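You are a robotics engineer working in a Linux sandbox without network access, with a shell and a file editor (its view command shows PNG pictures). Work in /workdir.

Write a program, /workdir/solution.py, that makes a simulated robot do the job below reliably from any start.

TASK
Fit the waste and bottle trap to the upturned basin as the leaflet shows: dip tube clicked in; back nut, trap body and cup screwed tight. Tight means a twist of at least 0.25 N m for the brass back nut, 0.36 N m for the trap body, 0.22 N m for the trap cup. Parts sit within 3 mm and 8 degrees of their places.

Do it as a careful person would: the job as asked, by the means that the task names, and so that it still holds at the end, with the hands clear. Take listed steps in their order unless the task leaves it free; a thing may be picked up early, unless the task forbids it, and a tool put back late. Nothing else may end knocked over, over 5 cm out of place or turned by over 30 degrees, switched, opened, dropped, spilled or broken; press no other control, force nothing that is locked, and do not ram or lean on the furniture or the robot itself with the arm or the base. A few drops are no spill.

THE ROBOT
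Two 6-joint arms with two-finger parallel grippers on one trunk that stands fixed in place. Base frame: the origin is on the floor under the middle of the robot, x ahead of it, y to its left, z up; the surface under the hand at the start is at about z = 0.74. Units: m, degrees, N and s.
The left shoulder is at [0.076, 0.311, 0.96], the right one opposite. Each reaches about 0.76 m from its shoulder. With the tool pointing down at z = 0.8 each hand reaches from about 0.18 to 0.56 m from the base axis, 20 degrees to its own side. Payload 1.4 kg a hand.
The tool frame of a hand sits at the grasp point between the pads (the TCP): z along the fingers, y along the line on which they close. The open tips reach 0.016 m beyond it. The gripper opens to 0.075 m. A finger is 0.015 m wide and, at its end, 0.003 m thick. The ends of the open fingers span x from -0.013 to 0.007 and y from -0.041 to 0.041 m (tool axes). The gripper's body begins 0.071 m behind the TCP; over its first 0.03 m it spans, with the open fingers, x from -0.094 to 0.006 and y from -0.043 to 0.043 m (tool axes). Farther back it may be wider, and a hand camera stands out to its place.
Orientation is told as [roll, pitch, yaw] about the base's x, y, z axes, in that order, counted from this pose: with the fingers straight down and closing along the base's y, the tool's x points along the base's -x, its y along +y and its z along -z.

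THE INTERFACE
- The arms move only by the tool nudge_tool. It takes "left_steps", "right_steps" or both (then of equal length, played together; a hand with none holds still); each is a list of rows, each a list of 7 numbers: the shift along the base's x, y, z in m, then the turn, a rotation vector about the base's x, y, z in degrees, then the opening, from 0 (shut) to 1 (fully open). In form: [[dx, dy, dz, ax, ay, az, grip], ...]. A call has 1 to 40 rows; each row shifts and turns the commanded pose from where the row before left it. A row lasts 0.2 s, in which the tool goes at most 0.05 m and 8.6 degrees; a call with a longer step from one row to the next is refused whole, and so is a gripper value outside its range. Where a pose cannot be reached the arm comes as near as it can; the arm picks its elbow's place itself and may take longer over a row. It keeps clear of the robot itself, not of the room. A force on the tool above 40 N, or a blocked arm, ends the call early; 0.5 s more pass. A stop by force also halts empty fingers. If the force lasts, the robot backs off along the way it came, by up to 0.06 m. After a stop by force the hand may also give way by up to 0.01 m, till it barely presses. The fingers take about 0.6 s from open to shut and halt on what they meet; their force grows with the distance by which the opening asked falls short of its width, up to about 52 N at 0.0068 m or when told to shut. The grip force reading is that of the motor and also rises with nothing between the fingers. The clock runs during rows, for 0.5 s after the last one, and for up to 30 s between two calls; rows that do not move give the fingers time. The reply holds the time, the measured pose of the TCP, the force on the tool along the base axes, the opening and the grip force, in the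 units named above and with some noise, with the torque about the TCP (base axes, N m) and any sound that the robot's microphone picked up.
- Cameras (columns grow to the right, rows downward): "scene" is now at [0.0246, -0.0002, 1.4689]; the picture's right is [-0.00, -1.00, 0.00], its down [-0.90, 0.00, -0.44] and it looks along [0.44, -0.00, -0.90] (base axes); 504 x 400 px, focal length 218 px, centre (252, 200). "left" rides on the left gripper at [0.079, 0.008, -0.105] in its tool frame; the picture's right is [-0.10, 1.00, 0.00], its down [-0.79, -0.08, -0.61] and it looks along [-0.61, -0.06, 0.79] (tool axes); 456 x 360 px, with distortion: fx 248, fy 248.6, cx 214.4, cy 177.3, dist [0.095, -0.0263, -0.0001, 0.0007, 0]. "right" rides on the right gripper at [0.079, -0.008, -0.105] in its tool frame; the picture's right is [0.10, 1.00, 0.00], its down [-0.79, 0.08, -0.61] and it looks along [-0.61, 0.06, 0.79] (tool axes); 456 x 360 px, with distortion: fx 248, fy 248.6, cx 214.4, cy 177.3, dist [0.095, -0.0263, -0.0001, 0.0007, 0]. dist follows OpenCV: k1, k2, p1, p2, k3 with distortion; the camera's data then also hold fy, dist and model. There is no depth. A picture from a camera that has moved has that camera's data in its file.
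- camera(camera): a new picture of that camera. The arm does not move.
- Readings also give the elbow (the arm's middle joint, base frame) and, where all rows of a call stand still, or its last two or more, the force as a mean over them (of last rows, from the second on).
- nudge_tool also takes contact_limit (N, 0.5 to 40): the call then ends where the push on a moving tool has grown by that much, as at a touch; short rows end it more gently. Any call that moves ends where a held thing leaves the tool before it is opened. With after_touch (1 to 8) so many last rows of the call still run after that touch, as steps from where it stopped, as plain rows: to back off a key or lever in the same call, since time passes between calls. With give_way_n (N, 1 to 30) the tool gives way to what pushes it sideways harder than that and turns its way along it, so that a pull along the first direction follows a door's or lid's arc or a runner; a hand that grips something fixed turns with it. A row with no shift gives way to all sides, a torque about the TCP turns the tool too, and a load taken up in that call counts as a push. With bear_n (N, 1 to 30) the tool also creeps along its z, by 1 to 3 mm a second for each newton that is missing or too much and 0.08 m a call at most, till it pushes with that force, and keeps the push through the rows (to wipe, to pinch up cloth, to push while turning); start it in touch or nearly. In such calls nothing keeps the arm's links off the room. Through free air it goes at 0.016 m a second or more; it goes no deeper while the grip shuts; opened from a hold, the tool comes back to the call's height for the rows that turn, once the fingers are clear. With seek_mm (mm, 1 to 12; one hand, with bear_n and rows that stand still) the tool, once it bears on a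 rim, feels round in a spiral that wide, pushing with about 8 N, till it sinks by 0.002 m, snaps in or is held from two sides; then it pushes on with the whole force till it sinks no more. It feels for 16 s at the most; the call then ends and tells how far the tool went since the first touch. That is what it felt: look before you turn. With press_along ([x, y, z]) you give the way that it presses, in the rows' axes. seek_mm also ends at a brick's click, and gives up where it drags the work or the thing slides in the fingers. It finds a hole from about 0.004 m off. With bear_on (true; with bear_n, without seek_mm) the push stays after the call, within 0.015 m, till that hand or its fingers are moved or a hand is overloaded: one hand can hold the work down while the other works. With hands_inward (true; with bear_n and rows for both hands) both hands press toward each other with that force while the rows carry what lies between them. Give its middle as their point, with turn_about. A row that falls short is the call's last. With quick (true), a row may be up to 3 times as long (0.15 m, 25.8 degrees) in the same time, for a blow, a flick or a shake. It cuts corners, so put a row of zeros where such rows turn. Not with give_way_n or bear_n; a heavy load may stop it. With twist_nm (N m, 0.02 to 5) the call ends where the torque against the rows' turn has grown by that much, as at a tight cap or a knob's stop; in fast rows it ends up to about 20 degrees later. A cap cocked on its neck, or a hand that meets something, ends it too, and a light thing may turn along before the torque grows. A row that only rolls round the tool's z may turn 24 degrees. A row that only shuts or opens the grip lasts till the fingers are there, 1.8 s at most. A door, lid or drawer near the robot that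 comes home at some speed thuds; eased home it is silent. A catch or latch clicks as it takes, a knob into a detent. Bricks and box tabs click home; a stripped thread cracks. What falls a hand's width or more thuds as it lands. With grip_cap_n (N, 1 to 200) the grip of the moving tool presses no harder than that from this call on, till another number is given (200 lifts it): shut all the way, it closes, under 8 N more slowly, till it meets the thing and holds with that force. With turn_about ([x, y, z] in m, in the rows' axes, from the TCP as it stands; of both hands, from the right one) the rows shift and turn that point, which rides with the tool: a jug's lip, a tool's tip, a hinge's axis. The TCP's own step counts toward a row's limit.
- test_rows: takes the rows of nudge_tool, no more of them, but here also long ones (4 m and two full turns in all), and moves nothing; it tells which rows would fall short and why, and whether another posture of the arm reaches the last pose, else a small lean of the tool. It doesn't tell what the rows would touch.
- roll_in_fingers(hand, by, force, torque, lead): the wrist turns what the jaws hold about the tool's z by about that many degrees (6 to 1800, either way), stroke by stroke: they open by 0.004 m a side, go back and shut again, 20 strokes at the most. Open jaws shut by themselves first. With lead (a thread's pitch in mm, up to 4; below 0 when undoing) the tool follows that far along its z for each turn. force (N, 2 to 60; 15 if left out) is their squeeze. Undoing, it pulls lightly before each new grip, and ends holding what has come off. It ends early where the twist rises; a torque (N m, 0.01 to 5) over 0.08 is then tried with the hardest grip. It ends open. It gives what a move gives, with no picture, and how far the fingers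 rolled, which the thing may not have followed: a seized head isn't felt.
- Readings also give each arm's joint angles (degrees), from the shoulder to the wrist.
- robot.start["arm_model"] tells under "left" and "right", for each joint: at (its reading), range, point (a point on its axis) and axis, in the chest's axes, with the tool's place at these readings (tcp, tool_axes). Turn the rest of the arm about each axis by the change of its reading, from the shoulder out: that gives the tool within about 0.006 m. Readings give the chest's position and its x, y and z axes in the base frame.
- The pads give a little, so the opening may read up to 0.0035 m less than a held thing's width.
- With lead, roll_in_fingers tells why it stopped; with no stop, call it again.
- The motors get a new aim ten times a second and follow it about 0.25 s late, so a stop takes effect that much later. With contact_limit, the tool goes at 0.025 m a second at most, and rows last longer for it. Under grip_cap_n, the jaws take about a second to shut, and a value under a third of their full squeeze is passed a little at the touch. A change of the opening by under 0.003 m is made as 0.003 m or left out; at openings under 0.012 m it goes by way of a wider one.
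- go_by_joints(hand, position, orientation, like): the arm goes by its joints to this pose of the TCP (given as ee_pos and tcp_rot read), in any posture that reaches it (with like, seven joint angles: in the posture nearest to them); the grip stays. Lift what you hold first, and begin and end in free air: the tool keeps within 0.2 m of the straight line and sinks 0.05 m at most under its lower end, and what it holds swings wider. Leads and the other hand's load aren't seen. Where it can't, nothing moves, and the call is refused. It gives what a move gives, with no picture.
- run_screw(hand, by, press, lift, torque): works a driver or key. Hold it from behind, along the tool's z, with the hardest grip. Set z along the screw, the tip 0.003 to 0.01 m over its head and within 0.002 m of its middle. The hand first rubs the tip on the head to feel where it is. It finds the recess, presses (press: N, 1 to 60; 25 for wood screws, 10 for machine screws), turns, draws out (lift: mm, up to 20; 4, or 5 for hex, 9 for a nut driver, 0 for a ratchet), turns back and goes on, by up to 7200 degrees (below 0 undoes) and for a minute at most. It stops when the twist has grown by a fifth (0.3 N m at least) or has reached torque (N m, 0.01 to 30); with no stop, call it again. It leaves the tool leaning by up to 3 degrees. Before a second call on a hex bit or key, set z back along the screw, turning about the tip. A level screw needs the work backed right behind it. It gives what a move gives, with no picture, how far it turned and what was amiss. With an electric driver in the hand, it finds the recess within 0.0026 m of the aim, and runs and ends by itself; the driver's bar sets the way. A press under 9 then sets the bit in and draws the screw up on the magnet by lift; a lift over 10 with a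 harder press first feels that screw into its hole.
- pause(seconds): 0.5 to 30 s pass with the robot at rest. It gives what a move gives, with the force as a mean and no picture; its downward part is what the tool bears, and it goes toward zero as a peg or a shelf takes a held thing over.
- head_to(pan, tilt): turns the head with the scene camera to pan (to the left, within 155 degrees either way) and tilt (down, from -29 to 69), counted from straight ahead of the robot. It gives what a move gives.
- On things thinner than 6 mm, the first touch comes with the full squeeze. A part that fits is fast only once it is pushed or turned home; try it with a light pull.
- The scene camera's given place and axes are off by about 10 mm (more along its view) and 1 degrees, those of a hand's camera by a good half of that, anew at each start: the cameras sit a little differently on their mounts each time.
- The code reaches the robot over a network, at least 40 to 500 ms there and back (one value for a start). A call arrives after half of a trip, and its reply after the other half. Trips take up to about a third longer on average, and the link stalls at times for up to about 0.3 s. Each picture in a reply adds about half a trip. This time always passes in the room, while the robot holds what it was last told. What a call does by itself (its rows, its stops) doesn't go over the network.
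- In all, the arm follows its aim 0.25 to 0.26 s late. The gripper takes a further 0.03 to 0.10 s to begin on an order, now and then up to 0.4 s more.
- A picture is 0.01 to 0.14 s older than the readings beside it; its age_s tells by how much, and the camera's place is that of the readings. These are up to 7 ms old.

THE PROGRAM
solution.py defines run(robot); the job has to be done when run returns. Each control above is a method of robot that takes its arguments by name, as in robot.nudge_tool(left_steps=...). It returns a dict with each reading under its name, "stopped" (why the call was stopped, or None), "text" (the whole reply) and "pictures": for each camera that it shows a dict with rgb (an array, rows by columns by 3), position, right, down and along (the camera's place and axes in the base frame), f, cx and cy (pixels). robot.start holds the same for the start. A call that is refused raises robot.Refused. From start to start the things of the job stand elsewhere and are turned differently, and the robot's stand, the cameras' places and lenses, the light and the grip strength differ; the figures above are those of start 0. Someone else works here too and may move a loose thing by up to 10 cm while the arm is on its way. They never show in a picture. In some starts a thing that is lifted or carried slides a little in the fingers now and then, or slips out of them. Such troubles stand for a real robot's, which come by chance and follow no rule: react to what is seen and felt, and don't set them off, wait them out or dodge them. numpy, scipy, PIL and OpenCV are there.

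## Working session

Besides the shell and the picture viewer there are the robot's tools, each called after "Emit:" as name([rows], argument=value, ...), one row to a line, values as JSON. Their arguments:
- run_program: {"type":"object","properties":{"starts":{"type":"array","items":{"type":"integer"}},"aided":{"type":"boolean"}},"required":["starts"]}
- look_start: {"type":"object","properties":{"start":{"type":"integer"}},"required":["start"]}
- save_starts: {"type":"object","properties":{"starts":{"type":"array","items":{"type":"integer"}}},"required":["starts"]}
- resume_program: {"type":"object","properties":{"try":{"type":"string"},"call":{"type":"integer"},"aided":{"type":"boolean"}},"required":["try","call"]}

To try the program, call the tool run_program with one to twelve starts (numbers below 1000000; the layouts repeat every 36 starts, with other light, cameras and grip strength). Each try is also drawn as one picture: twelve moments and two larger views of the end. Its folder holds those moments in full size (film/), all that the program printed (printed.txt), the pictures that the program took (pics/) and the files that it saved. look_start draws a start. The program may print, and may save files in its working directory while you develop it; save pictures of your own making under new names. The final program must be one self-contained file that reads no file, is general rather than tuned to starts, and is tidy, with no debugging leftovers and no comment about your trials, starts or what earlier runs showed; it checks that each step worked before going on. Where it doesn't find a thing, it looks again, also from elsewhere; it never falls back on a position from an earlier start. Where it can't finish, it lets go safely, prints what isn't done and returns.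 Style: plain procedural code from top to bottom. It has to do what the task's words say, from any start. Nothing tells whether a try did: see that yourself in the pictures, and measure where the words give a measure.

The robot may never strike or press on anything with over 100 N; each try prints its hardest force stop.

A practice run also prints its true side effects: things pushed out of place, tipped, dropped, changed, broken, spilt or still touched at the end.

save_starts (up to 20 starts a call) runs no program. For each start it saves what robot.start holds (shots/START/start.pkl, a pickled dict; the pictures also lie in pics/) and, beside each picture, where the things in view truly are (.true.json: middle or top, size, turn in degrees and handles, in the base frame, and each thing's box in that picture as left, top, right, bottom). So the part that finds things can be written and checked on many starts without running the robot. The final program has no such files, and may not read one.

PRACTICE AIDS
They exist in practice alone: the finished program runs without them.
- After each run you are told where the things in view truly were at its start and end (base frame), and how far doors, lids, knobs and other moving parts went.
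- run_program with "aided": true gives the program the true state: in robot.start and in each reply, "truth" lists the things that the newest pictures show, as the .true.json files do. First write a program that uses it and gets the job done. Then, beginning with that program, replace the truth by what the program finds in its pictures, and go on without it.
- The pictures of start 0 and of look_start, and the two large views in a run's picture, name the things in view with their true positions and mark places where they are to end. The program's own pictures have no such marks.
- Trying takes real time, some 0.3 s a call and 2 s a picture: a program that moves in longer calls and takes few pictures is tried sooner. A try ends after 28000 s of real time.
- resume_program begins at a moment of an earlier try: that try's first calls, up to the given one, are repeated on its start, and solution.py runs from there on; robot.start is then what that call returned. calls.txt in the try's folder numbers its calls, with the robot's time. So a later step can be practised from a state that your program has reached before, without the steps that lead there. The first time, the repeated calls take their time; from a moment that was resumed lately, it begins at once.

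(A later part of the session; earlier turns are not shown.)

```bash
cd /workdir; cat src/s2_vision.py
```

```text
# ---------------------------------------------------------------- shapes of the parts

def ring(inner, outer, foot, top):
    return [(inner, foot), (outer, foot), (outer, top), (inner, top)]


def solid(profile, branch_at=None, hexagon=False, smooth=(), oval=(1, 1)):
    """A turned solid from its corners (radius, height) in mm, anticlockwise. A branch lies along the part's x."""
    P = np.array(profile, float)
    low = P[:, 1].min() - 100
    air = np.ones((int(np.ptp(P[:, 1]) * 4) + 801, int(P[:, 0].max() * 4) + 401), np.uint8)
    cv2.fillPoly(air, [np.round((P - [0, low]) * 64).astype(np.int32)], 0, shift=4)
    gap = (cv2.distanceTransform(air, cv2.DIST_L2, 5) - cv2.distanceTransform(1 - air, cv2.DIST_L2, 5)) / 4000
    axes = np.eye(3) if branch_at is None else turn([0, np.pi / 2, 0])
    return dict(P=P / 1000, gap=gap, low=low / 1000, origin=UP * (branch_at or 0) / 1000, axes=axes,
                hexagon=hexagon, smooth=smooth, oval=np.r_[oval, 1])


ROUND = [(28.25 + 1.75 * np.sin(a), 2 - 1.75 * np.cos(a)) for a in (np.arange(12) + 0.5) * np.pi / 6]
SHAPE = dict(
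    rubber=[solid(ring(23.8, 29.5, 0.5, 5.5))],
    white=[solid(ring(24.2, 29.4, 0.7, 2.3))],
    red=[solid(ring(14.8, 20, 0.7, 2.3))],
    blue=[solid(ROUND, smooth=range(12))],
    collar=[solid(ring(24, 29, 0.5, 19.5)), solid(ring(7.2, 9.2, 28, 51.5), branch_at=10)],
    nut=[solid(ring(23.7, 29.5, 0, 1.8)), solid(ring(23.7, 26.5, 1, 11), hexagon=True)],
    tube=[solid(ring(14.3, 16.1, 0.3, 79.7))],
    cup=[solid([(26.3, 0), (30.3, 0), (30.3, 37.9), (25.5, 46.5), (0, 46.5), (0, 43), (26.3, 43)])],
    body=[solid([(21.5, 0), (27.2, 0), (27.2, 15.2), (24.1, 15.2), (24.1, 18.7), (29.45, 22.8), (29.45, 58.2),
                 (26.3, 58.2), (26.3, 70.8), (22.4, 70.8)]),
          solid([(14.2, 26), (16.8, 26), (16.8, 40.2), (17.7, 40.2), (17.7, 58.7), (14.2, 58.7)], branch_at=39.5)],
    waste=[solid([(12, -62), (22.4, -62), (22.4, -16), (19.6, -15.5), (19.6, -2.7), (14, -2.7), (14, 0), (12, 0)])],
    basin=[solid([(0, -132), (132, -132), (132, -130), (124, -130), (120, -112), (110, -90), (95, -76), (70, -67),
                  (40, -63), (0, -62)], smooth=range(4, 9))])
SHAPE['trap'] = SHAPE['body'] + [solid(ring(14.3, 16.1, 17, 96.2))]
BORE = 0.0119
HEX_FROM = 0.0245  # radius beyond which the nut is six-sided


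def kind(key):
    return key.split()[-1]


def hex_stretch(angle):
    return 1 / np.cos((angle + np.pi / 6) % (np.pi / 3) - np.pi / 6)


def distance(shape, c, A, X):
    """Distance of points from a shape at (c, A): below zero inside it, 0.1 m at the most."""
    gap = np.full(X.shape[:-1], 0.1)
    for s in shape:
        L = ((X - c) @ A - s['origin']) @ s['axes'] / s['oval']
        r = np.hypot(L[..., 0], L[..., 1])
        if s['hexagon']:
            r = np.maximum(r / hex_stretch(np.arctan2(L[..., 1], L[..., 0])), np.minimum(r, HEX_FROM))
        i = ((L[..., 2] - s['low']) * 4000 + 0.5).astype(int).clip(0, s['gap'].shape[0] - 1)
        j = (r * 4000 + 0.5).astype(int).clip(0, s['gap'].shape[1] - 1)
        gap = np.minimum(gap, s['gap'][i, j])
    return gap


def solid_edges(s, eye):
    """Rims and side lines of a solid that face the eye: points, tangents, outward directions (zero on creases)."""
    P, edges = s['P'], []
    side = np.roll(P, -1, 0) - P
    face = unit(np.c_[side[:, 1], -side[:, 0]])
    for i, (r, z) in enumerate(P):
        n = int(2 * np.pi * r / 0.003)
        if n:
            a = (np.arange(n) + 0.5) * 2 * np.pi / n
            x = np.c_[r * np.cos(a), r * np.sin(a), np.full(n, z)]
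            if s['hexagon'] and r > HEX_FROM:
                x[:, :2] *= hex_stretch(a)[:, None]
                a = np.round(a / (np.pi / 3)) * np.pi / 3
            n0, n1 = [np.c_[f[0] * np.cos(a), f[0] * np.sin(a), np.full(n, f[1])] for f in (face[i - 1], face[i])]
            seen0, seen1 = (n0 * (eye - x)).sum(1) > 0, (n1 * (eye - x)).sum(1) > 0
            convex = face[i - 1, 0] * face[i, 1] > face[i - 1, 1] * face[i, 0]
            keep = (seen0 ^ seen1) & convex if i in s['smooth'] else seen0 | seen1 if convex else seen0 & seen1
            outward = (n0 + n1) * (seen0 ^ seen1)[:, None]
            edges.append((x[keep], np.c_[-np.sin(a), np.cos(a), 0 * a][keep], outward[keep]))
        n = int(np.linalg.norm(side[i]) / 0.003 + 0.5)
        if n and face[i, 0] > 0.05 and not s['hexagon']:
            cos = (face[i, 0] * r + face[i, 1] * (z - eye[2])) / (face[i, 0] * np.hypot(*eye[:2]) + 1e-9)
            along = P[i] + (np.arange(n)[:, None] + 0.5) / n * side[i]
            for sign in (-1, 1) if abs(cos) < 1 else ():
                a = np.arctan2(eye[1], eye[0]) + sign * np.arccos(cos)
                plane = np.array([[np.cos(a), np.sin(a), 0], UP])
                edges.append((along @ plane, np.tile(unit(side[i]) @ plane, (n, 1)), np.tile(face[i] @ plane, (n, 1))))
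    return [np.concatenate(v) for v in zip(*edges)]


def outline(shape, c, A, eye, others=()):
    """The edges of a shape that neither it nor the other shapes hide from the eye."""
    edges = []
    for s in shape:
        B, origin = A @ s['axes'], c + A @ s['origin']
        X, T, O = solid_edges(s, (eye - origin) @ B)
        edges.append((X * s['oval'] @ B.T + origin, T * s['oval'] @ B.T, O @ B.T))
    X, T, O = [np.concatenate(v) for v in zip(*edges)]
    steps = np.r_[np.arange(0.0005, 0.02, 0.001), np.arange(0.02, 0.09, 0.002)]
    sight = X[:, None] + unit(eye - X)[:, None] * steps[:, None]
    seen = np.all([distance(*thing, sight).min(1) > -0.0003 for thing in [(shape, c, A), *others]], 0)
    return X[seen], T[seen], O[seen]


# ---------------------------------------------------------------- pictures

def edge_maps(image):
    gx, gy = [cv2.Sobel(image, cv2.CV_32F, *d, scale=1 / 8).reshape(*image.shape[:2], -1) for d in ((1, 0), (0, 1))]
    xx, yy, xy = (gx * gx).mean(2), (gy * gy).mean(2), (gx * gy).mean(2)
    return dict(gx=gx, gy=gy, flow=np.dstack([xx - yy, 2 * xy]) / (xx + yy + 4)[..., None])


def make_view(picture):
    rgb = picture['rgb'].astype(np.float32)
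    tint = np.log(cv2.GaussianBlur(rgb, (0, 0), 1.0) + 4)
    return dict(edge_maps(cv2.GaussianBlur(np.sqrt(rgb + 8) * 16, (0, 0), 0.8)), grey=rgb.mean(2),
                linear=cv2.GaussianBlur((rgb / 255) ** 2.2, (0, 0), 0.5),
                warm=tint[..., 0] - tint[..., 1], cool=tint[..., 2] - tint[..., 1], light=tint.mean(2),
                eye=np.array(picture['position'], float),
                axes=Rotation.from_matrix([picture['right'], picture['down'], picture['along']]).as_matrix(),
                f=np.array([picture['f'], picture.get('fy', picture['f'])]),
                centre=np.array([picture['cx'], picture['cy']]), k=np.array(picture.get('dist', [0, 0]))[:2],
                free=np.pad(np.ones(np.subtract(rgb.shape[:2], 6), np.float32), 3))


def project(view, X):
    v = (X - view['eye']) @ view['axes'].T
    u = v[..., :2] / v[..., 2:].clip(0.005)
    r2 = (u * u).sum(-1, keepdims=True).clip(0, 2.5)
    return u * (1 + view['k'][0] * r2 + view['k'][1] * r2 * r2) * view['f'] + view['centre']


def ray(view, px):
    u = bent = (np.asarray(px, float) - view['centre']) / view['f']
    for _ in range(6):
        r2 = (u * u).sum(-1, keepdims=True)
        u = bent / (1 + view['k'][0] * r2 + view['k'][1] * r2 * r2)
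    return unit(np.concatenate([u, np.ones_like(u[..., :1])], -1) @ view['axes'])


def on_level(view, px, z):
    d = ray(view, px)
    return view['eye'] + d * (z - view['eye'][2]) / d[..., 2:]


def sample(image, px, how=cv2.INTER_LINEAR):
    flat = px.reshape(-1, 2).astype(np.float32)
    grid = np.pad(flat, ((0, 1024 - len(flat) % 1024), (0, 0))).reshape(-1, 1024, 2)
    values = cv2.remap(image, grid, None, how).reshape((-1,) + image.shape[2:])
    return values[:len(flat)].reshape(px.shape[:-1] + image.shape[2:])


def flatten(view, X, T, O):
    """Edge points in the picture, with their outward normals."""
    px = project(view, X)
    n = unit(project(view, X + T * 1e-4) - px)[..., ::-1] * [1, -1]
    inward = ((project(view, X + O * 1e-4) - px) * n).sum(-1, keepdims=True) < 0
    return px, np.where(inward, -n, n)


def find_edges(view, px, n, reach):
    """How far along its normal each point is from an edge in the picture, and how sure that is."""
    steps = np.arange(-reach - 0.5, reach + 0.51, 0.5)
    gx, gy = [sample(view[g], px[:, None] + steps[:, None] * n[:, None], cv2.INTER_CUBIC) for g in ('gx', 'gy')]
    nx, ny = n[:, 0, None, None], n[:, 1, None, None]
    along, across = [np.sqrt((g ** 2).mean(2)) for g in (gx * nx + gy * ny, gy * nx - gx * ny)]
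    peak = (along[:, 1:-1] >= along[:, :-2]) & (along[:, 1:-1] > along[:, 2:])
    power = (along - 1.2 * across)[:, 1:-1].clip(0) * peak
    row, best = np.arange(len(px)), (np.sqrt(power) * np.exp(-0.5 * (steps[1:-1] / reach) ** 2)).argmax(1)
    sure = power[row, best] ** 2 / (power[row, best] ** 2 + 4) * (sample(view['free'], px) > 0.99)
    return middle_of_blur(view, px, n, steps[best + 1]), sure


def middle_of_blur(view, px, n, off):
    """Where exactly the edges lie. Blur is even on both sides of an edge only in linear light."""
    steps = off[:, None] + np.arange(-2, 2.01, 0.25)
    rise = np.diff(sample(view['linear'], px[:, None] + steps[..., None] * n[:, None], cv2.INTER_CUBIC), axis=1)
    steps = steps[:, 1:] - 0.125
    way = unit((rise * np.exp(-((steps - off[:, None]) / 1.7) ** 2)[..., None]).sum(1))
    power = (rise * way[:, None]).sum(2).clip(1e-6) ** 2
    for _ in range(3):
        weight = power * np.exp(-((steps - off[:, None]) / 1.7) ** 2)
        off = (weight * steps).sum(1) / weight.sum(1)
    return off


def slopes(view, X, n, c):
    """How the edge points move along their normals as the shape shifts and turns about c."""
    px = project(view, X)
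    G = np.stack([((project(view, X + d * 1e-5) - px) * n).sum(1) * 1e5 for d in np.eye(3)], 1)
    return np.c_[G, np.cross(X - c, G)]


def refine(view, shape, c, A, loose, others=()):
    """Fit an outline to the picture's edges. loose: how far its place (m), turn (degrees) and distance (m) may be off."""
    c0, A0, along = c, A, np.r_[unit(c - view['eye']), 0, 0, 0] / loose[2]
    W = np.diag(1 / np.r_[np.broadcast_to(loose[0], 3), np.radians(np.broadcast_to(loose[1], 3))] ** 2)
    W += np.outer(along, along)
    for reach in (4, 3, 2, 1.5, 1.5):
        X, T, O = outline(shape, c, A, view['eye'], others)
        px, n = flatten(view, X, T, O)
        off, sure = find_edges(view, px, n, reach)
        J, worth = slopes(view, X, n, c), np.where(O.any(1), 1, 0.6)
        away, d = np.r_[c - c0, turn_of(A @ A0.T)], np.zeros(6)
        for _ in range(6):
            w = sure * worth / (1 + ((off - J @ d) / (0.3 * reach)) ** 2) ** 2
            d = np.linalg.solve(J.T @ (J * w[:, None]) + W, J.T @ (w * off) - W @ away)
        c, A = c + d[:3], turn(d[3:]) @ A
    seen = worth * (sample(view['free'], px) > 0.99)
    match = (sure * worth * (abs(off - J @ d) < 0.8)).sum() / (seen.sum() + 3)
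    fit = dict(c=c, A=A, shape=shape, match=match, seen=seen.sum())
    fit['dbg'] = px, w  # dev
    return fit


def shadow(view, shape, c, A):
    """The pixels that a shape covers."""
    covered = np.zeros(view['grey'].shape, np.uint8)
    a = np.arange(25) * np.pi / 12
    for s in shape:
        rims = np.array([np.c_[r * np.cos(a), r * np.sin(a), 0 * a + z] for r, z in s['P']]) * s['oval']
        rims = (project(view, c + (rims @ s['axes'].T + s['origin']) @ A.T).clip(-2000, 2000) * 16).astype(np.int32)
        for i in range(len(rims)):
            for k in range(24):
                cv2.fillConvexPoly(covered, cv2.convexHull(rims[[i - 1, i], k:k + 2].reshape(4, 2)), 1, shift=4)
    return covered


def agreement(view, shape, c, A):
    """How well a shape covers what is not table there, and nothing else: 1 at best, or where the table is not read."""
    if 'off' not in view:
        return 1.0
    covered, free = shadow(view, shape, c, A), view['free'] > 0
    core = (cv2.erode(covered, np.ones((3, 3))) > 0) & free
    whole = cv2.fillConvexPoly(covered.copy(), cv2.convexHull(cv2.findNonZero(covered)), 1) if covered.any() else covered
    around = (cv2.dilate(whole, np.ones((17, 17))) > cv2.dilate(whole, np.ones((5, 5)))) & free
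    thing, bare = view['off'] > 1, view['bare']
    gain = thing[core & bare].sum() - thing[around & bare].sum() + 0.6 * (core & ~bare).sum()
    return gain / max(core.sum(), 0.3 * covered.sum(), 10)


def search(view, shape, poses, span, depths, cue, others):
    """Slide an outline over the picture; cue is a map that is high on the thing. Gives the best (score, c, A)."""
    cue = cv2.GaussianBlur(cue, (0, 0), 1.2)
    rise = np.dstack([cv2.Sobel(cue, cv2.CV_32F, *d, scale=1 / 8) for d in ((1, 0), (0, 1))])
    rise /= np.sqrt((rise * rise).sum(2, keepdims=True) + 0.02 ** 2)
    maps = np.dstack([cv2.GaussianBlur(view['flow'], (0, 0), 1.0) * 1.4, rise, np.full_like(view['free'], -0.15)])
    m = int(span * view['f'][0] / np.linalg.norm(poses[0][0] - view['eye'])) + 1
    maps, found = np.pad(maps * view['free'][..., None], ((2 * m, 2 * m), (2 * m, 2 * m), (0, 0))), []
    for c, A in poses:
        X, T, O = [v[::max(1, len(v) // 130)] for v in outline(shape, c, A, view['eye'], others)]
        worth = np.where(O.any(1), 1, 0.5)
        for depth in depths:
            c1 = view['eye'] + (c - view['eye']) * depth
            px, n = flatten(view, X + c1 - c, T, O)
            weights = np.c_[(n[:, 0] ** 2 - n[:, 1] ** 2) * worth, 2 * n[:, 0] * n[:, 1] * worth,
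                            -n * O.any(1)[:, None], worth].astype(np.float32)
            score = np.zeros((2 * m + 1, 2 * m + 1), np.float32)
            for (x, y), weight in zip(np.round(px).astype(int) + 2 * m, weights):
                if m <= x < maps.shape[1] - m and m <= y < maps.shape[0] - m:
                    score += maps[y - m:y + m + 1, x - m:x + m + 1] @ weight
            y, x = np.unravel_index(score.argmax(), score.shape)
            d0, d = unit(c1 - view['eye']), ray(view, project(view, c1) + [x - m, y - m])
            c1, A1 = view['eye'] + d * np.linalg.norm(c1 - view['eye']), turn(np.cross(d0, d) * 0.5) @ A
            found.append((score.max() / (worth.sum() + 1e-6) + 2 * agreement(view, shape, c1, A1), c1, A1))
    best = []
    for score, c1, A1 in sorted(found, key=lambda f: -f[0]):
        if all(np.linalg.norm(project(view, c1) - project(view, c2)) > 4 or np.linalg.norm(turn_of(A1 @ A2.T)) > 0.3
               for _, c2, A2 in best):
            best.append((score, c1, A1))
    return best[:4]


def locate(view, name, poses, span, loose, others, shape=None):
    """The best fit of a part's outline near the poses in which it is expected."""
    shape, depths = shape or SHAPE[name], (1,) if loose[2] < 0.002 else 1 + loose[2] * np.array([-5, 0, 5])
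    cues = dict(blue=view['cool'] - view['warm'], rubber=-view['light'], red=view['warm'], nut=view['warm'] - view['cool'])
    cue = cues.get(name, view['light'] * 0.3)
    if name in ('red', 'blue'):
        view = dict(view, **edge_maps(cue * 96))
    if 'off' in view and poses[0][0][2] < TABLE + 0.06:
        cue = view['off'].clip(0, 2) * 0.1
    starts = search(view, shape, poses, span, depths, cue, others)
    starts += [(starts[-1][0], c, A) for c, A in poses[:3 if len(depths) == 1 else 1]]
    fits = [dict(refine(view, shape, c, A, loose, others), score=score) for score, c, A in starts]
    for fit in fits:
        fit['agreement'] = agreement(view, shape, fit['c'], fit['A'])
    fit = max(fits, key=lambda f: f['match'] + f['agreement'] + 0.4 * f['score'])
    show_fit(view, name, fit)  # dev
    return fit


def find_bore(view, c, span, deep):
    """The waste's bore, a dark disc, near where it is expected. deep: by how much its distance may be off."""
    a = np.arange(48) * np.pi / 24
    spokes, away = np.c_[np.cos(a), np.sin(a), 0 * a], np.linalg.norm(c - view['eye'])
    rim, n = flatten(view, c + BORE * spokes, np.cross(UP, spokes), spokes)
    middle, light = rim.mean(0), np.log(cv2.GaussianBlur(view['grey'], (0, 0), 0.7) + 8)
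    m = int(span * view['f'][0] / away) + 1
    shifts, scales = np.stack(combine(*[range(-m, m + 1)] * 2), 1)[:, None], 1 + np.linspace(-6, 6, 5) * deep
    scores = []
    for scale in scales:
        px, within = middle + shifts + (rim - middle) * scale, middle + shifts + (rim - middle) * 0.5
        inner, core = sample(light, px - 1.5 * n), sample(light, within)
        rough = abs(np.c_[inner, core] - np.percentile(core, 30, 1)[:, None]).clip(0, 0.5)
        step = (sample(light, px + 1.5 * n) - inner).clip(None, 0.8) * sample(view['free'], px)
        scores.append(step.mean(1) - (rough * sample(view['free'], np.hstack([px, within]))).mean(1))
    k, i = np.unravel_index(np.argmax(scores), np.shape(scores))
    c = view['eye'] + ray(view, project(view, c) + shifts[i, 0]) * away / scales[k]
    steps = np.arange(-3.5, 3.55, 0.1)
    for _ in range(2):
        rim, n = flatten(view, c + BORE * spokes, np.cross(UP, spokes), spokes)
        free = sample(view['free'], rim) > 0.99
        if free.sum() < 12:
            return dict(c=c, match=0, whole=0)
        rim, n = rim[free], n[free]
        grey = sample(view['grey'] ** 2.2, rim[:, None] + steps[:, None] * n[:, None], cv2.INTER_CUBIC)
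        dark = grey[:, 5:15].mean(1, keepdims=True).clip(np.median(grey[:, 5:15]))
        bright = grey[:, 49:57].mean(1, keepdims=True)
        bright = bright.clip(None, np.percentile(bright, 35))
        off = steps[((grey > (dark + bright) / 2) & (steps > -2.45)).argmax(1)] - 0.05
        J, along = slopes(view, c + BORE * spokes[free], n, c)[:, :3], unit(c - view['eye'])
        d = least_squares(lambda d: np.r_[J @ d / 1000 - off, 0.5 * (along @ (c + d / 1000 - view['eye']) - away) / deep],
                          np.zeros(3), loss='cauchy', f_scale=0.25)
        c = c + d.x / 1000
    good = abs(d.fun[:-1]) < 0.5
    contrast = min(1, np.max(scores) / free.mean() / 0.3)
    fit = dict(c=c, A=np.eye(3), match=contrast * good.sum() / max(free.sum(), 24), whole=good.sum() / len(spokes))
    show_fit(view, 'bore', dict(fit, dbg=(rim, good)))  # dev
    return fit


def off_table(view, area):
    """How far each pixel's tint is from the green of the table: 1 and more on things. area: where the table may be."""
    tint = np.dstack([view['warm'], view['cool']])
    green = area & (tint.sum(2) < np.percentile(tint.sum(2)[area], 25))
    usual = np.median(tint[green], 0)
    for _ in range(3):
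        weight = cv2.GaussianBlur(green.astype(np.float32), (0, 0), 14)[..., None]
        local = (cv2.GaussianBlur(tint * green[..., None], (0, 0), 14) + 0.01 * usual) / (weight + 0.01)
        off = ((tint - np.minimum(local, usual + 0.1)) / [0.1, 0.16]).max(2)
        green = area & (cv2.erode((off < 0.6).astype(np.uint8), np.ones((3, 3))) > 0)
    return off.astype(np.float32)


# ---------------------------------------------------------------- hand cameras and the arms' errors

FINGER = np.array([(-38.6, 0, -30.6), (-18.9, 0, 0), (-5.9, 0, 14.8), (-2.4, 0, 15.6), (6, 1.5, 19.3),
                   (7.4, 6.3, -14.1), (8.7, 12.6, -32.9), (10.3, 19.5, -54), (14.5, 16.7, -64.5)]) / 1000
FINGER_ROOT = np.array([(14, 20, -70), (-20, 30, -70), (-60, 0, -55)]) / 1000
PALM = np.array([(8, -90, -66), (8, 0, -66), (8, 90, -66), (8, 90, -120), (8, 0, -160), (8, -90, -120)]) / 1000


def find_mount(hand, views):
    """Where a camera truly sits on its hand, from the outline of the open fingers."""
    s = SIDE[hand]
    eye = np.array([0.079, 0.008 * s, -0.105])
    axes = Rotation.from_matrix([[-0.1 * s, 0.995, 0], [-0.787, -0.079 * s, -0.612], [-0.609, -0.061 * s, 0.791]])
    camera, X, T = dict(views[0], eye=eye, axes=axes.as_matrix()), [], []
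    for sign in (1, -1):
        corners = (FINGER + [0, OPEN / 2, 0]) * [1, sign, 1]
        for a, b in zip(corners, corners[1:]):
            n = max(2, int(np.linalg.norm(b - a) / 0.002))
            X.append(a + (b - a) * (np.arange(n)[:, None] + 0.5) / n)
            T.append(np.tile(unit(b - a), (n, 1)))
    X, T = np.concatenate(X), np.concatenate(T)
    shifts = np.stack(combine(*[np.arange(-0.018, 0.0181, 0.0012)] * 3), 1)
    flow = sample(cv2.GaussianBlur(sum(v['flow'] for v in views), (0, 0), 0.8), project(camera, X[::3] + shifts[:, None]))
    nx, ny = flatten(camera, X, T, T * 0)[1][::3].T
    c, A = shifts[(flow[..., 0] * (nx * nx - ny * ny) + flow[..., 1] * 2 * nx * ny).mean(1).argmax()], np.eye(3)
    W = np.diag(1 / np.repeat([0.006, 0.008], 3) ** 2)
    for reach in (3, 3, 2, 2, 1.5, 1.5):
        px, n = flatten(camera, X @ A.T + c, T @ A.T, T * 0)
        J = np.tile(slopes(camera, X @ A.T + c, n, c), (len(views), 1))
        off, sure = map(np.concatenate, zip(*[find_edges(v, px, n, reach) for v in views]))
        w = sure / (1 + (off / (0.4 * reach)) ** 2) ** 2 * 3 / len(views)
        d = np.linalg.solve(J.T @ (J * w[:, None]) + W, J.T @ (w * off) - W @ np.r_[c, turn_of(A)])
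        c, A = c + d[:3], turn(d[3:]) @ A
    say('mount', hand, (c * 1e3).round(1), '%.2f' % (sure * (abs(off) < 0.8)).mean())  # dev
    return (eye - c) @ A, camera['axes'] @ A


def placed(view):
    """A hand camera's view, put where the camera truly was by what is now known of the arm."""
    p, R = true_pose(view['hand'], view['q'])
    eye, axes = S['mount'][view['hand']]
    return dict(view, p=p, R=R, eye=p + R @ eye, axes=axes @ R.T)


def mask_hand(view, opening):
    free = view['free'].copy()
    finger = np.vstack([FINGER, FINGER_ROOT]) + [0, opening / 2, 0]
    for corners in (finger, finger * [1, -1, 1], PALM):
        cv2.fillPoly(free, [np.round(project(view, corners @ view['R'].T + view['p'])).astype(np.int32)], 0)
    return dict(view, free=cv2.erode(free, np.ones((5, 5), np.uint8)))


def look(hand):
    reply = S['robot'].camera(camera=hand)
    view = make_view(reply['pictures'][hand])
    eye, axes = S['told mount'][hand]
    R = view['axes'].T @ axes
    view.update(hand=hand, q=inverse(hand, view['eye'] - R @ eye, R))
    keep_picture(view, reply)  # dev
    return mask_hand(placed(view), width(hand))


def learn(view, label, point, level, trust, normal=None):
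    """Keep a sighting of a point at a known height, and fit the arms' errors to all sightings.

    Sightings with the same label are of the same point; normal is a direction that is truly vertical.
    A picture tells a direction better than a distance; trust (0 to 1) is how well it tells that.
    Gives the point in the corrected frame.
    """
    away = np.linalg.norm(point - view['eye'])
    far, trust = max(1, away / 0.14), min(1, trust)
    weights = 1 / (0.0006 * far), trust ** 4 / (0.001 * far ** 2), trust ** 2 / (0.008 * far)
    upright = np.zeros(3) if normal is None else normal @ view['R']
    per_pixel = away ** 2 / (view['f'][0] * BORE) * (level == WASTE_TOP)
    S['sightings'].append((view['hand'], view['q'], (point - view['p']) @ view['R'], (point - view['eye']) @ view['R'] / away,
                           upright, label, level, per_pixel, *weights))
    hands, qs, points, rays, normals, labels, levels, per_pixel, across, along, steady = map(np.array, zip(*S['sightings']))
    same = (labels[:, None] == labels).astype(float)

    def compare(u):
        X, R, anchors = np.zeros_like(points), np.zeros((len(points), 3, 3)), [u]
        for hand, errors in zip(SIDE, u.reshape(2, -1) * ERROR_SCALE):
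            mine, home = hands == hand, np.radians([-15 * SIDE[hand], 15, 110, 55, 90, 0])
            p, R1 = true_pose(hand, np.vstack([qs[mine], home]), errors)
            X[mine], R[mine] = p[:-1] + apply(R1[:-1], (points - rays * per_pixel[:, None] * errors[12])[mine]), R1[:-1]
            anchors.append((p[-1] - forward(hand, home)[0]) / 0.004)
        X, d = X - levels[:, None] * UP, apply(R, rays)
        W = across[:, None, None] * np.eye(3) + (along - across)[:, None, None] * d[:, None] * d[:, :, None]
        M = (W @ W)[:, :2]
        shared = np.linalg.solve(np.tensordot(same, M[..., :2], 1), (same @ apply(M, X))[..., None])[..., 0]
        miss = X - np.c_[shared, 0 * levels]
        off = np.c_[apply(W, miss), apply(R, normals)[:, :2] * steady[:, None]].ravel()
        back = d[-1] * (miss[-1] @ d[-1]) / (1 + (0.0018 * along[-1]) ** 2)
        return np.concatenate(anchors + [off / (1 + (off / 2.5) ** 2) ** 0.25]), X[-1] + level * UP - back

    u = np.concatenate([S['errors'][hand] / ERROR_SCALE for hand in SIDE])
    u = least_squares(lambda u: compare(u)[0], u, max_nfev=8).x
    S['errors'] = dict(zip(SIDE, u.reshape(2, -1) * ERROR_SCALE))
    return compare(u)[1]
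```

```bash
cd /workdir; cat src/s4_find.py
```

```text
# ---------------------------------------------------------------- finding things

WASTE_TOP = 0.872
RAIL_TOP = 0.754
CLOSE = 0.008  # a thing that is known to within this is looked at again from nearly the same place
ON_BOARD = {'first rubber': (0.09, -ROW), 'white': (0, -ROW), 'second rubber': (-0.09, -ROW), 'red': (0.05, ROW),
            'blue': (-0.05, ROW)}
LOOSE = ('collar', 'nut', 'body', 'tube', 'cup')
HEIGHT = dict(rubber=0.006, white=0.003, red=0.003, blue=0.004, collar=0.02, nut=0.011, body=0.071, tube=0.08, cup=0.048)
SYMMETRY = dict.fromkeys(HEIGHT, 0) | dict(collar=360, nut=60, body=360)  # degrees after which a part looks the same
AXIS_HEIGHT, DROOP = dict(body=0.0294, tube=0.016, cup=0.03), dict(body=-12.5, tube=0, cup=0)  # of parts on their side


def overview(tilt=55):
    """A picture of the whole table from the head, with the arms out of the way."""
    for hand in sorted(S['out']):
        park(hand)
    S['reply'] = S['robot'].head_to(pan=0, tilt=tilt)
    note(S['reply'])  # dev
    reply = S['robot'].camera(camera='scene')
    view = make_view(reply['pictures']['scene'])
    keep_picture(view, reply)  # dev
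    S['head'] = read_table(dict(view, eye=view['eye'] + S['head shift']))


def board_shadow(view):
    (c, A), covered = S['board'], np.zeros(view['grey'].shape, np.uint8)
    corners = c + np.array([(1, 1), (1, -1), (-1, -1), (-1, 1)]) * (BOARD + 0.004) @ A[:, :2].T + UP * 0.006
    rim = np.linspace(corners, np.roll(corners, 1, 0), 12).reshape(-1, 3)
    rim = rim[(rim - view['eye']) @ view['axes'][2] > 0.03]
    if len(rim) > 2:
        cv2.fillConvexPoly(covered, cv2.convexHull(np.round(project(view, rim)).astype(np.int32)), 1)
    return covered


def read_table(view):
    """Adds to a view what differs from the table's green, and where the bare table should be seen."""
    rows, columns = np.indices(view['grey'].shape)
    X = on_level(view, np.dstack([columns, rows]), TABLE)
    past_plate = gap_to_plate(X + (view['eye'] - X) * np.clip((0.857 - TABLE) / (view['eye'][2] - TABLE), 0, 1)) > 0.006
    free = view['free'] * past_plate
    area = (abs(X[..., 0] - 0.45) < 0.3) & (abs(X[..., 1]) < 0.8) & (free > 0)
    bare = on_grid(S['edge'], X) > 0 if 'edge' in S else np.ones_like(area)
    if 'basin' in S['things']:
        sight_lines = X[..., None, :] + (view['eye'] - X)[..., None, :] * np.linspace(0.02, 0.7, 12)[:, None]
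        bare &= (distance(SHAPE['basin'], *S['things']['basin'], sight_lines).min(-1) > 0.008) & (board_shadow(view) == 0)
    return dict(view, off=off_table(view, area), bare=bare, free=free)


def from_above(values, height=0.0):
    """A map of the head's picture, laid out on the grid of the table."""
    return sample(values.astype(np.float32), project(S['head'], GRID + UP * height))


def ring_mean(values, inner, outer):
    r = np.hypot(*np.mgrid[-40:41, -40:41]) * CELL
    kernel = ((r >= inner) & (r <= outer)).astype(np.float32)
    return cv2.filter2D(values, -1, kernel / kernel.sum())


def wooden():
    tan = S['head']['warm'] - S['head']['cool']
    return from_above((tan - np.median(tan[S['head']['off'] < 0.5]) > 0.2) & (S['head']['off'] > 2), 0.008)


def find_basin():
    steel, green = from_above(S['head']['off'] > 0.9, 0.02) * (1 - wooden()), from_above(S['head']['off'] < 0.9)
    score = (ring_mean(steel, 0, 0.115) + ring_mean(green, 0.14, 0.16)) * (abs(GRID[..., 0] - 0.48) < 0.24)
    say('basin', mm(GRID.reshape(-1, 3)[score.argmax()]), '%.2f' % score.max())  # dev
    return at_height(GRID.reshape(-1, 3)[score.argmax()], WASTE_TOP) if score.max() > 1.1 else None


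def find_board():
    """The washer board's middle and axes, either way round."""
    boards, wood = [], cv2.morphologyEx((wooden() > 0.5).astype(np.uint8), cv2.MORPH_CLOSE, np.ones((5, 5)))
    for contour in cv2.findContours(wood, cv2.RETR_EXTERNAL, cv2.CHAIN_APPROX_NONE)[0]:
        box = cv2.boxPoints(cv2.minAreaRect(contour))[:, ::-1] * CELL + GRID[0, 0, :2]
        short, long = sorted([box[1] - box[0], box[2] - box[1]], key=np.linalg.norm)
        sizes = np.array([np.linalg.norm(long), np.linalg.norm(short), cv2.contourArea(contour) * CELL ** 2])
        wrong = abs(sizes / [*2 * BOARD, 4 * BOARD.prod()] - 1).sum()
        boards.append((wrong, np.r_[box.mean(0), TABLE], yawed(yaw_of(long))))
    wrong, *board = min(boards, key=lambda b: b[0], default=(1, None))
    say('board', mm(board[0]), '%.0f %.2f' % (yaw_of(board[1][:, 0]), wrong)) if wrong < 1 else None  # dev
    return board if wrong < 0.5 else None


def find_basin_and_board():
    basin, board = find_basin(), find_board()
    if basin is None or board is None:
        return False
    (middle, A), head = board, S['head']
    grey_rings = ring_mean(from_above(head['cool'] - head['warm'] + head['light'], 0.015), 0.022, 0.031)
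    if on_grid(grey_rings, middle + A[:, 1] * ROW) > on_grid(grey_rings, middle - A[:, 1] * ROW):
        A = A @ yawed(180)
    S['board'] = middle, A
    S['things'].update(basin=(basin, np.eye(3)), waste=(basin, np.eye(3)))
    for key, place in ON_BOARD.items():
        S['things'][key] = at_height(middle + A[:, :2] @ place, RAIL_TOP), np.eye(3)
    return True


def follow_board(place):
    """Let the head see whether the board has been moved, and its washers with it. Gives where a place on it now is."""
    overview()
    (c0, A0), (c, A) = S['board'], find_board() or S['board']
    Y = yawed(wrap(2 * yaw_of(A0.T @ A[:, 0])) / 2)
    if apart(c, c0) < 0.025 and abs(yaw_of(Y[:, 0])) < 8:
        return place
    move_board(c - c0, Y)
    return c + Y @ (place - c0)


def unexplained():
    """The pixels of the head's picture that show something other than the table, the board and the known parts."""
    head, known = S['head'], board_shadow(S['head'])
    for key, (c, A) in S['things'].items():
        known |= shadow(head, SHAPE[kind(key)], c, A)
    return (head['off'] > 1) & (cv2.dilate(known, np.ones((7, 7))) == 0)


def map_clutter():
    """Note where the table is not free. Things at its back may be as tall as the leaflets."""
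    green = from_above(S['head']['off'] < 1) > 0.5
    green = cv2.morphologyEx(green.astype(np.uint8), cv2.MORPH_OPEN, np.ones((5, 5)))
    table = np.zeros_like(green)
    cv2.fillConvexPoly(table, cv2.convexHull(cv2.findNonZero(green)), 1)
    table = np.maximum.accumulate(cv2.erode(table, np.ones((7, 7))), 0)
    taken = cv2.morphologyEx((from_above(unexplained()) > 0.5) * table, cv2.MORPH_OPEN, np.ones((3, 3)))
    count, blobs = cv2.connectedComponents(taken)
    large = (np.bincount(blobs.ravel(), minlength=count) * CELL ** 2 > 0.025)[blobs] * taken
    small, big, tall, S['edge'] = [cv2.distanceTransform(1 - cells, cv2.DIST_L2, 5) * CELL
                                   for cells in (taken, large, large * (GRID[..., 0] > 0.58), 1 - table)]
    S['clutter'] = [(small, TABLE + 0.06), (big, 0.875), (tall, 1.01)]


def likely_places():
    """Places where the head sees something small that is not yet known, the likeliest first."""
    taken = from_above(unexplained(), 0.012) * (S['edge'] > 0)
    score = np.minimum(ring_mean(taken, 0, 0.032), 0.6) - 0.8 * ring_mean(taken, 0.055, 0.075) + 0.1 * ring_mean(taken, 0, 0.04)
    score *= np.where(S['clutter'][1][0] > 0.02, 1, 0.5) * (S['edge'] > 0)
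    score *= (np.minimum(*[apart(GRID, shoulder) for shoulder in SHOULDER.values()]) < 0.78) & (abs(GRID[..., 1]) < 0.7)
    places = []
    while score.max() > 0.1 and len(places) < 12:
        places.append(GRID.reshape(-1, 3)[score.argmax()] + UP * 0.012)
        say('  likely', mm(places[-1][:2]), '%.2f' % score.max()) if DEV['quiet'] else None  # dev
        score[apart(GRID, places[-1]) < 0.055] = 0
    return places


def nearer_hands(p):
    return sorted(SIDE, key=lambda hand: apart(p, SHOULDER[hand]))


def lying_at(name, middle, yaw, side=1):
    """The pose of a long part on its side. side: 1 with the trap body's outlet to the left of its axis, else -1."""
    z = yawed(yaw)[:, 0]
    x = np.cross(UP, z) * side
    A = turn(z * side * np.radians(DROOP[name])) @ np.c_[x, np.cross(z, x), z]
    return at_height(middle, TABLE + AXIS_HEIGHT[name]) - z * HEIGHT[name] / 2, A


def laid_flat(name, c, A):
    """The resting pose on the table that is nearest to this one."""
    if is_lying(name, A):
        return lying_at(name, middle_of(name, c, A), yaw_of(A[:, 2]), -1 if A[2, 1] < 0 else 1)
    return at_height(c, TABLE), yawed(yaw_of(A[:, 0]))


def ways_to_rest(name, place):
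    """Poses in which a part may be laid out on the table or the board."""
    if name in ('body', 'tube'):
        return [lying_at(name, place, yaw) for yaw in range(0, 180 if name == 'tube' else 360, 15)]
    return [(at_height(place, level_at(place)), yawed(yaw)) for yaw in range(0, SYMMETRY[name] or 1, 20)]


def ways_to_fall(name, place):
    """Poses in which a part may have come to rest at this place and height: any side up, or leaning on something."""
    yaws, tipped = range(0, 360, 15), lambda degrees: turn([0, np.radians(degrees), 0])
    turns = [yawed(yaw) for yaw in range(0, SYMMETRY[name] or 1, 20)]
    if name == 'body':
        turns += [lying_at(name, place, yaw, side)[1] for yaw in yaws for side in (1, -1)]
        turns += [yawed(yaw) @ tipped(lean) for yaw in yaws for lean in (35, 157, 180)]
    elif name in DROOP:
        turns += [lying_at(name, place, yaw)[1] for yaw in yaws] + [tipped(180)] * (name == 'cup')
    else:
        turns += [yawed(yaw) @ tipped(lean) @ yawed(spin) for lean, step in ((18, 60), (36, 36), (54, 30), (75, 24))
                  for yaw in range(0, 360, step) for spin in dict(nut=(0, 30), collar=(0, 90, 180, 270)).get(name, (0,))]
    middles = [(place - A[:, 2] * HEIGHT[name] / 2, A) for A in turns]
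    return [(c + UP * (place[2] - part_points(name, c, A)[:, 2].min()), A) for c, A in middles]


def ways_to_hang(key):
    """Poses in which a part may have stuck on the waste."""
    name = kind(key)
    leans = [np.eye(3)] + [turn(np.radians(lean) * v) for lean in (12, 26, 42) for v in yawed(np.arange(0, 360, 60))[..., 0]]
    return [(on_axis(z), B @ yawed(yaw)) for z in (SEAT[key] + 0.003, TOP[key] - 0.012)
            for B in leans[:7 if SYMMETRY[name] else None] for yaw in range(0, SYMMETRY[name] or 1, 30)]


def is_perched(name, c, A):
    """Whether a part lies otherwise than flat on the table or the board."""
    lean = angle_between(A[:, 2], UP)
    return lean > 10 and not (name in DROOP and 70 < lean < 110) or apart(c, S['things']['basin'][0]) < 0.115


def is_borne(name, c, A):
    """Whether a part in this pose rests on something, neither sunk into it nor afloat."""
    X = part_points(name, c, A)[:, :3]
    gaps = [distance(SHAPE[kind(key)], *S['things'][key], X) for key in S['things']]
    return -0.012 < np.min([gap_to_ground(X), *gaps]) < 0.016


def middle_of(name, c, A):
    return c + A[..., 2] * HEIGHT[name] / 2


def is_lying(name, A):
    return name in DROOP and lean_of(A[:, 2]) > 50


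def colour_fits(view, name, fit):
    """Whether the pixels that a fit covers have the part's colour."""
    core = (shadow(view, fit['shape'], fit['c'], fit['A']) > 0) & (view['free'] > 0)
    if core.sum() < 30:
        return False
    around = (cv2.dilate(core.astype(np.uint8), np.ones((15, 15))) > core) & (view['free'] > 0)
    tan, light = [np.median(v[core]) - np.median(v[around]) for v in (view['warm'] - view['cool'], view['light'])]
    fit['dbg2'] = tan, light  # dev
    return dict(nut=tan > 0.3, rubber=light < -0.1, white=light > -0.05, blue=tan < -0.2, red=True).get(name, tan < 0.3)


def believable(view, name, fit):
    return fit['match'] > 0.3 and fit['agreement'] > 0.55 and fit['seen'] > 25 and colour_fits(view, name, fit)


def level_at(place):
    """The height at which a thing rests there: on the table, or on the rails of the board."""
    c, A = S['board']
    return RAIL_TOP if (abs((place - c) @ A)[:2] < BOARD).all() else TABLE


def note_place(view, key, fit):
    """Take a fit as the place of a resting part, and learn about the arm from it."""
    name, c, A = kind(key), fit['c'], fit['A']
    label, trust = f'{key} {S["visit"]}', fit['match'] + 0.3
    if is_perched(name, c, A):
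        S['things'][key] = c, A
    elif is_lying(name, A):
        middle = learn(view, label, middle_of(name, c, A), TABLE + AXIS_HEIGHT[name], trust)
        A = placed(view)['R'] @ view['R'].T @ A
        S['things'][key] = laid_flat(name, middle - A[:, 2] * HEIGHT[name] / 2, A)
    else:
        c = learn(view, label, c, level_at(c), trust, A[:, 2])
        S['things'][key] = c, yawed(yaw_of(placed(view)['R'] @ view['R'].T @ A[:, 0]))
    say('  seen', view['n'], key, '%.2f %.2f' % (fit['match'], fit['agreement']), 'raw z %.1f lean %.1f' % (fit['c'][2] * 1e3, lean_of(fit['A'][:, 2])), mm(c), true_off(key))  # dev


def move_board(shift, Y=np.eye(3), but=None):
    middle, axes = S['board']
    for key, (c, A) in S['things'].items():
        if key in ON_BOARD and key != but and level_at(c) == RAIL_TOP:
            S['things'][key] = middle + shift + Y @ (c - middle), Y @ A
    S['board'] = middle + shift, Y @ axes


def sight(view, key, span):
    """Find a resting part again, near its last place and about as it was turned."""
    name, (c, A) = kind(key), S['things'][key]
    view = read_table(view) if name in LOOSE else view
    middle, turns = middle_of(name, c, A), (0, -15, 15) if SYMMETRY[name] or is_lying(name, A) else (0,)
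    poses = [helix(c, A, middle, degrees, 0) for degrees in turns]
    fit = locate(view, name, poses, span, (0.015, 4, span / 2), stack())
    if fit['match'] < 0.55 and span < 0.03:
        wide = locate(view, name, poses, 0.03, (0.015, 4, 0.015), stack())
        fit = wide if wide['match'] > fit['match'] + 0.08 else fit
    if not believable(view, name, fit):
        say('  NOT seen', view['n'], key, '%.2f %.2f' % (fit['match'], fit['agreement']), fit.get('dbg2'), true_off(key))  # dev
        return False
    note_place(view, key, fit)
    shift = at_height(S['things'][key][0] - c, 0)
    if key in ON_BOARD and level_at(c) == RAIL_TOP and np.linalg.norm(shift) < 0.03:
        move_board(shift, but=key)
    return True


def recognise(view, choices, span, others=()):
    """Which of these parts, each with its possible poses, is in the picture. Notes where it is."""
    found, table = [], read_table(view)
    for key, poses in choices.items():
        name = kind(key)
        seen = table if name in LOOSE else view
        fit = locate(seen, name, poses, span, (0.02, 6, 0.014), others)
        if is_perched(name, fit['c'], fit['A']):
            spins = [(fit['c'], fit['A'] @ yawed(spin)) for spin in range(0, SYMMETRY[name] or 1, 15)]
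            fit = locate(seen, name, spins, 0.008, (0.01, 6, 0.006), others)
        middle = middle_of(name, fit['c'], fit['A'])
        known = any(np.linalg.norm((middle - middle_of(kind(k), *S['things'][k])) * [1, 1, 3]) < 0.03
                    for k in S['things'] if kind(k) in HEIGHT and (k not in S['fitted'] or kind(k) == name))
        known |= sum(apart(fit['c'], place) < 0.015 for place in S['mirages']) > 1
        sure = not is_perched(name, fit['c'], fit['A']) or fit['match'] > 0.42 and is_borne(name, fit['c'], fit['A'])
        sure &= on_grid(S['edge'], middle + [0.01, 0, 0]) > 0 and (fit['match'] > 0.55 or on_grid(S['clutter'][1][0], middle) > 0.02)
        if believable(seen, name, fit) and sure and not known:
            found.append((fit['match'] + fit['agreement'], key, fit))
    say('  nothing', view['n'], 'at', mm(poses[0][0]), '%.2f %.2f' % (fit['match'], fit['agreement']), known) if not found else None  # dev
    if found:
        note_place(view, *max(found, key=lambda f: f[0])[1:])
    return bool(found)


def view_of(place, reach):
    for hand in nearer_hands(place):
        view = look_at(hand, place, reach)
        if view:
            return view


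def on_axis(z):
    """The point of the waste's axis at this height, allowing for how high the waste was last seen to be."""
    return S['things']['waste'][0] + UP * np.asarray(z - WASTE_TOP)[..., None]


def stack(but=None):
    """The shapes of the waste and of what is fitted on it."""
    return [(SHAPE[kind(key)], *S['things'][key]) for key in ['waste', *S['fitted']] if key != but]


def set_axis(c):
    """The waste is here, and with it the basin and all that is fitted."""
    shift = c - S['things']['waste'][0]
    for key in ['basin', 'waste', *S['fitted']]:
        S['things'][key] = S['things'][key][0] + shift, S['things'][key][1]


def note_axis(view, point, level, trust, normal=None):
    """Take a sighting of a point on the waste's axis. Without trust it only moves the axis, and teaches nothing."""
    expected = at_height(S['things']['waste'][0], level)
    if np.linalg.norm(np.cross(unit(point - view['eye']), expected - view['eye'])) > 0.012 and S['surveyed']:
        S['touched'] += 1
    if trust:
        point = learn(view, f'waste {S["touched"]}', point, level, trust, normal)
    set_axis(point + UP * (WASTE_TOP - level))


def sight_waste(view, span):
    """Find the waste's axis by its bore. Within a short span its distance is taken as known, and its outline will do."""
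    close, (c, A) = span < CLOSE, S['things']['waste']
    fit = find_bore(view, c, span, 0.00005 if close else 0.02)
    found = fit['match'] > 0.45 and abs(fit['c'][2] - WASTE_TOP) < 0.035
    if close and not found:
        fit = dict(locate(view, 'waste', [(c, A)], span, ([0.005, 0.005, 0.0015], 0.7, 0.0007), stack('waste')), whole=0)
        found = fit['match'] > 0.3
    if found:
        note_axis(view, fit['c'], WASTE_TOP, 0 if close else max(0.3, fit['whole'] ** 2))
    say('  waste', view['n'], view['hand'], '%.2f %.2f' % (fit['match'], fit['whole']), mm(S['things']['waste'][0] - c), 'z %.1f raw %.1f' % (S['things']['waste'][0][2] * 1e3, fit['c'][2] * 1e3), 'b %.2f' % S['errors'][view['hand']][12])  # dev
    return found


def survey():
    """Find everything, and learn how far each arm is from where it reads to be."""
    for tilt in (55, 48, 62):
        overview(tilt)
        if find_basin_and_board():
            break
    else:
        raise RuntimeError('the basin and the washer board were not found')
    map_clutter()
    places, from_head, seen = likely_places(), S['things']['waste'][0], 0
    for hand in SIDE:
        for reach, side, slant in ((0.22, 0, 25), (0.15, 60, 45), (0.15, -60, 45), (0.14, 0, 50)):
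            view = look_at(hand, S['things']['waste'][0], reach, side, slant)
            seen += bool(view and sight_waste(view, 0.06 if reach > 0.2 else 0.03))
    if seen < 2:
        raise RuntimeError('the waste was not found')
    S['surveyed'] = True
    shift = S['head shift'] = at_height(S['things']['waste'][0] - from_head, 0)
    S['head']['eye'] = S['head']['eye'] + shift
    move_board(shift)
    for place in places[:len(LOOSE) + 1]:
        missing = [key for key in LOOSE if key not in S['things']]
        view = missing and view_of(place + shift, 0.22)
        if view:
            recognise(view, {key: ways_to_rest(key, place + shift) for key in missing}, 0.04)
    for key in LOOSE:
        if key not in S['things']:
            find_again(key)
    map_clutter()
```

```bash
cd /workdir; cat dev/sol.py | head -60; head -40 runs/082_start23/log.txt | cut -c1-140; python3 dev/show.py 082_start23 4 0.7 0 2 3 4 5 6 7 8 9
```

```text
"""Fits the waste and the bottle trap to the upturned basin, in the leaflet's order."""
import cv2
import numpy as np
from scipy.optimize import least_squares
from scipy.spatial.transform import Rotation

UP = np.array([0.0, 0.0, 1.0])
TABLE = 0.74
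OPEN = 0.075
SIDE = {'left': 1.0, 'right': -1.0}
S = {}  # what is known of the robot and the table


# ---------------------------------------------------------------- geometry

def unit(v):
    return v / np.linalg.norm(v, axis=-1, keepdims=True).clip(1e-12)


def turn(v):
    v = np.asarray(v, float)
    return Rotation.from_rotvec(v.reshape(-1, 3)).as_matrix().reshape(v.shape + (3,))


def turn_of(R):
    return Rotation.from_matrix(R).as_rotvec()


def yawed(degrees):
    a = np.radians(np.asarray(degrees, float))
    c, s, zero = np.cos(a), np.sin(a), np.zeros_like(a)
    return np.stack([c, -s, zero, s, c, zero, zero, zero, zero + 1], -1).reshape(a.shape + (3, 3))


def yaw_of(v):
    return np.degrees(np.arctan2(v[..., 1], v[..., 0]))


def lean_of(v):
    """Degrees between a direction and the vertical."""
    return np.degrees(np.arccos(abs(v[..., 2]).clip(0, 1)))


def angle_between(u, v):
    return np.degrees(np.arccos(np.clip(u @ v, -1, 1)))


def wrap(degrees):
    return (degrees + 180) % 360 - 180


def apply(R, v):
    return (R @ np.asarray(v)[..., None])[..., 0]


def apart(a, b):
    """Distance as seen from above."""
    return np.linalg.norm((a - b)[..., :2], axis=-1)


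mount left [-5.5  0.1 12.7] 0.84
mount right [-0.4  1.   2.2] 0.74
basin [560.0 0.0 740.0] 1.81
board [530.0 362.4 740.0] 94 0.06
  waste 2 left 0.77 0.77 [14.4 -3.8 0.0] z 872.0 raw 872.1 b -0.00
  waste 3 left 0.67 0.67 [1.3 -22.0 -1.4] z 870.6 raw 860.3 b 0.00
  waste 4 left 0.07 0.35 [0.0 0.0 0.0] z 870.6 raw 847.3 b 0.00
  waste 5 left 0.90 0.90 [22.6 1.3 2.2] z 872.8 raw 864.9 b -0.10
  waste 6 right 0.40 0.46 [0.0 0.0 0.0] z 872.8 raw 889.1 b 0.00
  waste 7 right 0.28 0.56 [0.0 0.0 0.0] z 872.8 raw 857.0 b 0.00
  waste 8 right 0.29 0.48 [0.0 0.0 0.0] z 872.8 raw 880.2 b 0.00
  waste 9 right 0.20 0.44 [0.0 0.0 0.0] z 872.8 raw 875.7 b 0.00
  nothing 10 at [394.2 51.5 740.0] 0.20 0.12 False
  nothing 11 at [550.2 -476.5 740.0] 0.04 -0.05 False
  nothing 12 at [470.2 -248.5 740.0] 0.04 -0.02 False
  seen 13 tube 0.36 0.65 raw z 798.5 lean 86.5 [802.2 -196.8 798.5] {off 378 46 0 y-155/102}
  nothing 14 at [834.2 -336.5 740.0] 0.07 0.67 False
  nothing 15 at [346.2 23.5 740.0] 0.14 0.66 False
 find again collar
  nothing 17 at [552.0 -476.0 740.0] 0.32 0.61 False
  nothing 18 at [400.0 48.0 740.0] 0.21 0.70 False
  nothing 19 at [472.0 -248.0 740.0] 0.07 0.52 False
  nothing 20 at [836.0 -336.0 740.0] 0.16 0.74 False
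  nothing 21 at [620.0 20.0 740.0] 0.32 0.77 False
  nothing 22 at [620.0 -140.0 740.0] 0.21 0.57 False
  nothing 23 at [480.0 20.0 740.0] 0.14 0.60 False
  nothing 24 at [480.0 -140.0 740.0] 0.20 0.60 False
  nothing 25 at [620.0 180.0 740.0] 0.23 0.54 False
  nothing 26 at [480.0 180.0 740.0] 0.18 0.62 False
  nothing 27 at [340.0 20.0 740.0] 0.20 0.81 False
  nothing 28 at [620.0 -300.0 740.0] 0.18 0.72 False
  nothing 29 at [340.0 -140.0 740.0] 0.15 0.54 False
  nothing 30 at [480.0 -300.0 740.0] 0.14 0.49 False
  nothing 31 at [340.0 180.0 740.0] 0.28 0.81 False
  nothing 32 at [620.0 340.0 754.0] 0.26 0.60 False
  nothing 33 at [340.0 -300.0 740.0] 0.13 0.52 False
  nothing 34 at [480.0 340.0 754.0] 0.31 0.51 False
  nothing 35 at [200.0 20.0 740.0] 0.27 0.60 False
  nothing 36 at [200.0 -140.0 740.0] 0.34 0.60 False
  nothing 37 at [620.0 -460.0 740.0] 0.19 0.48 False
```

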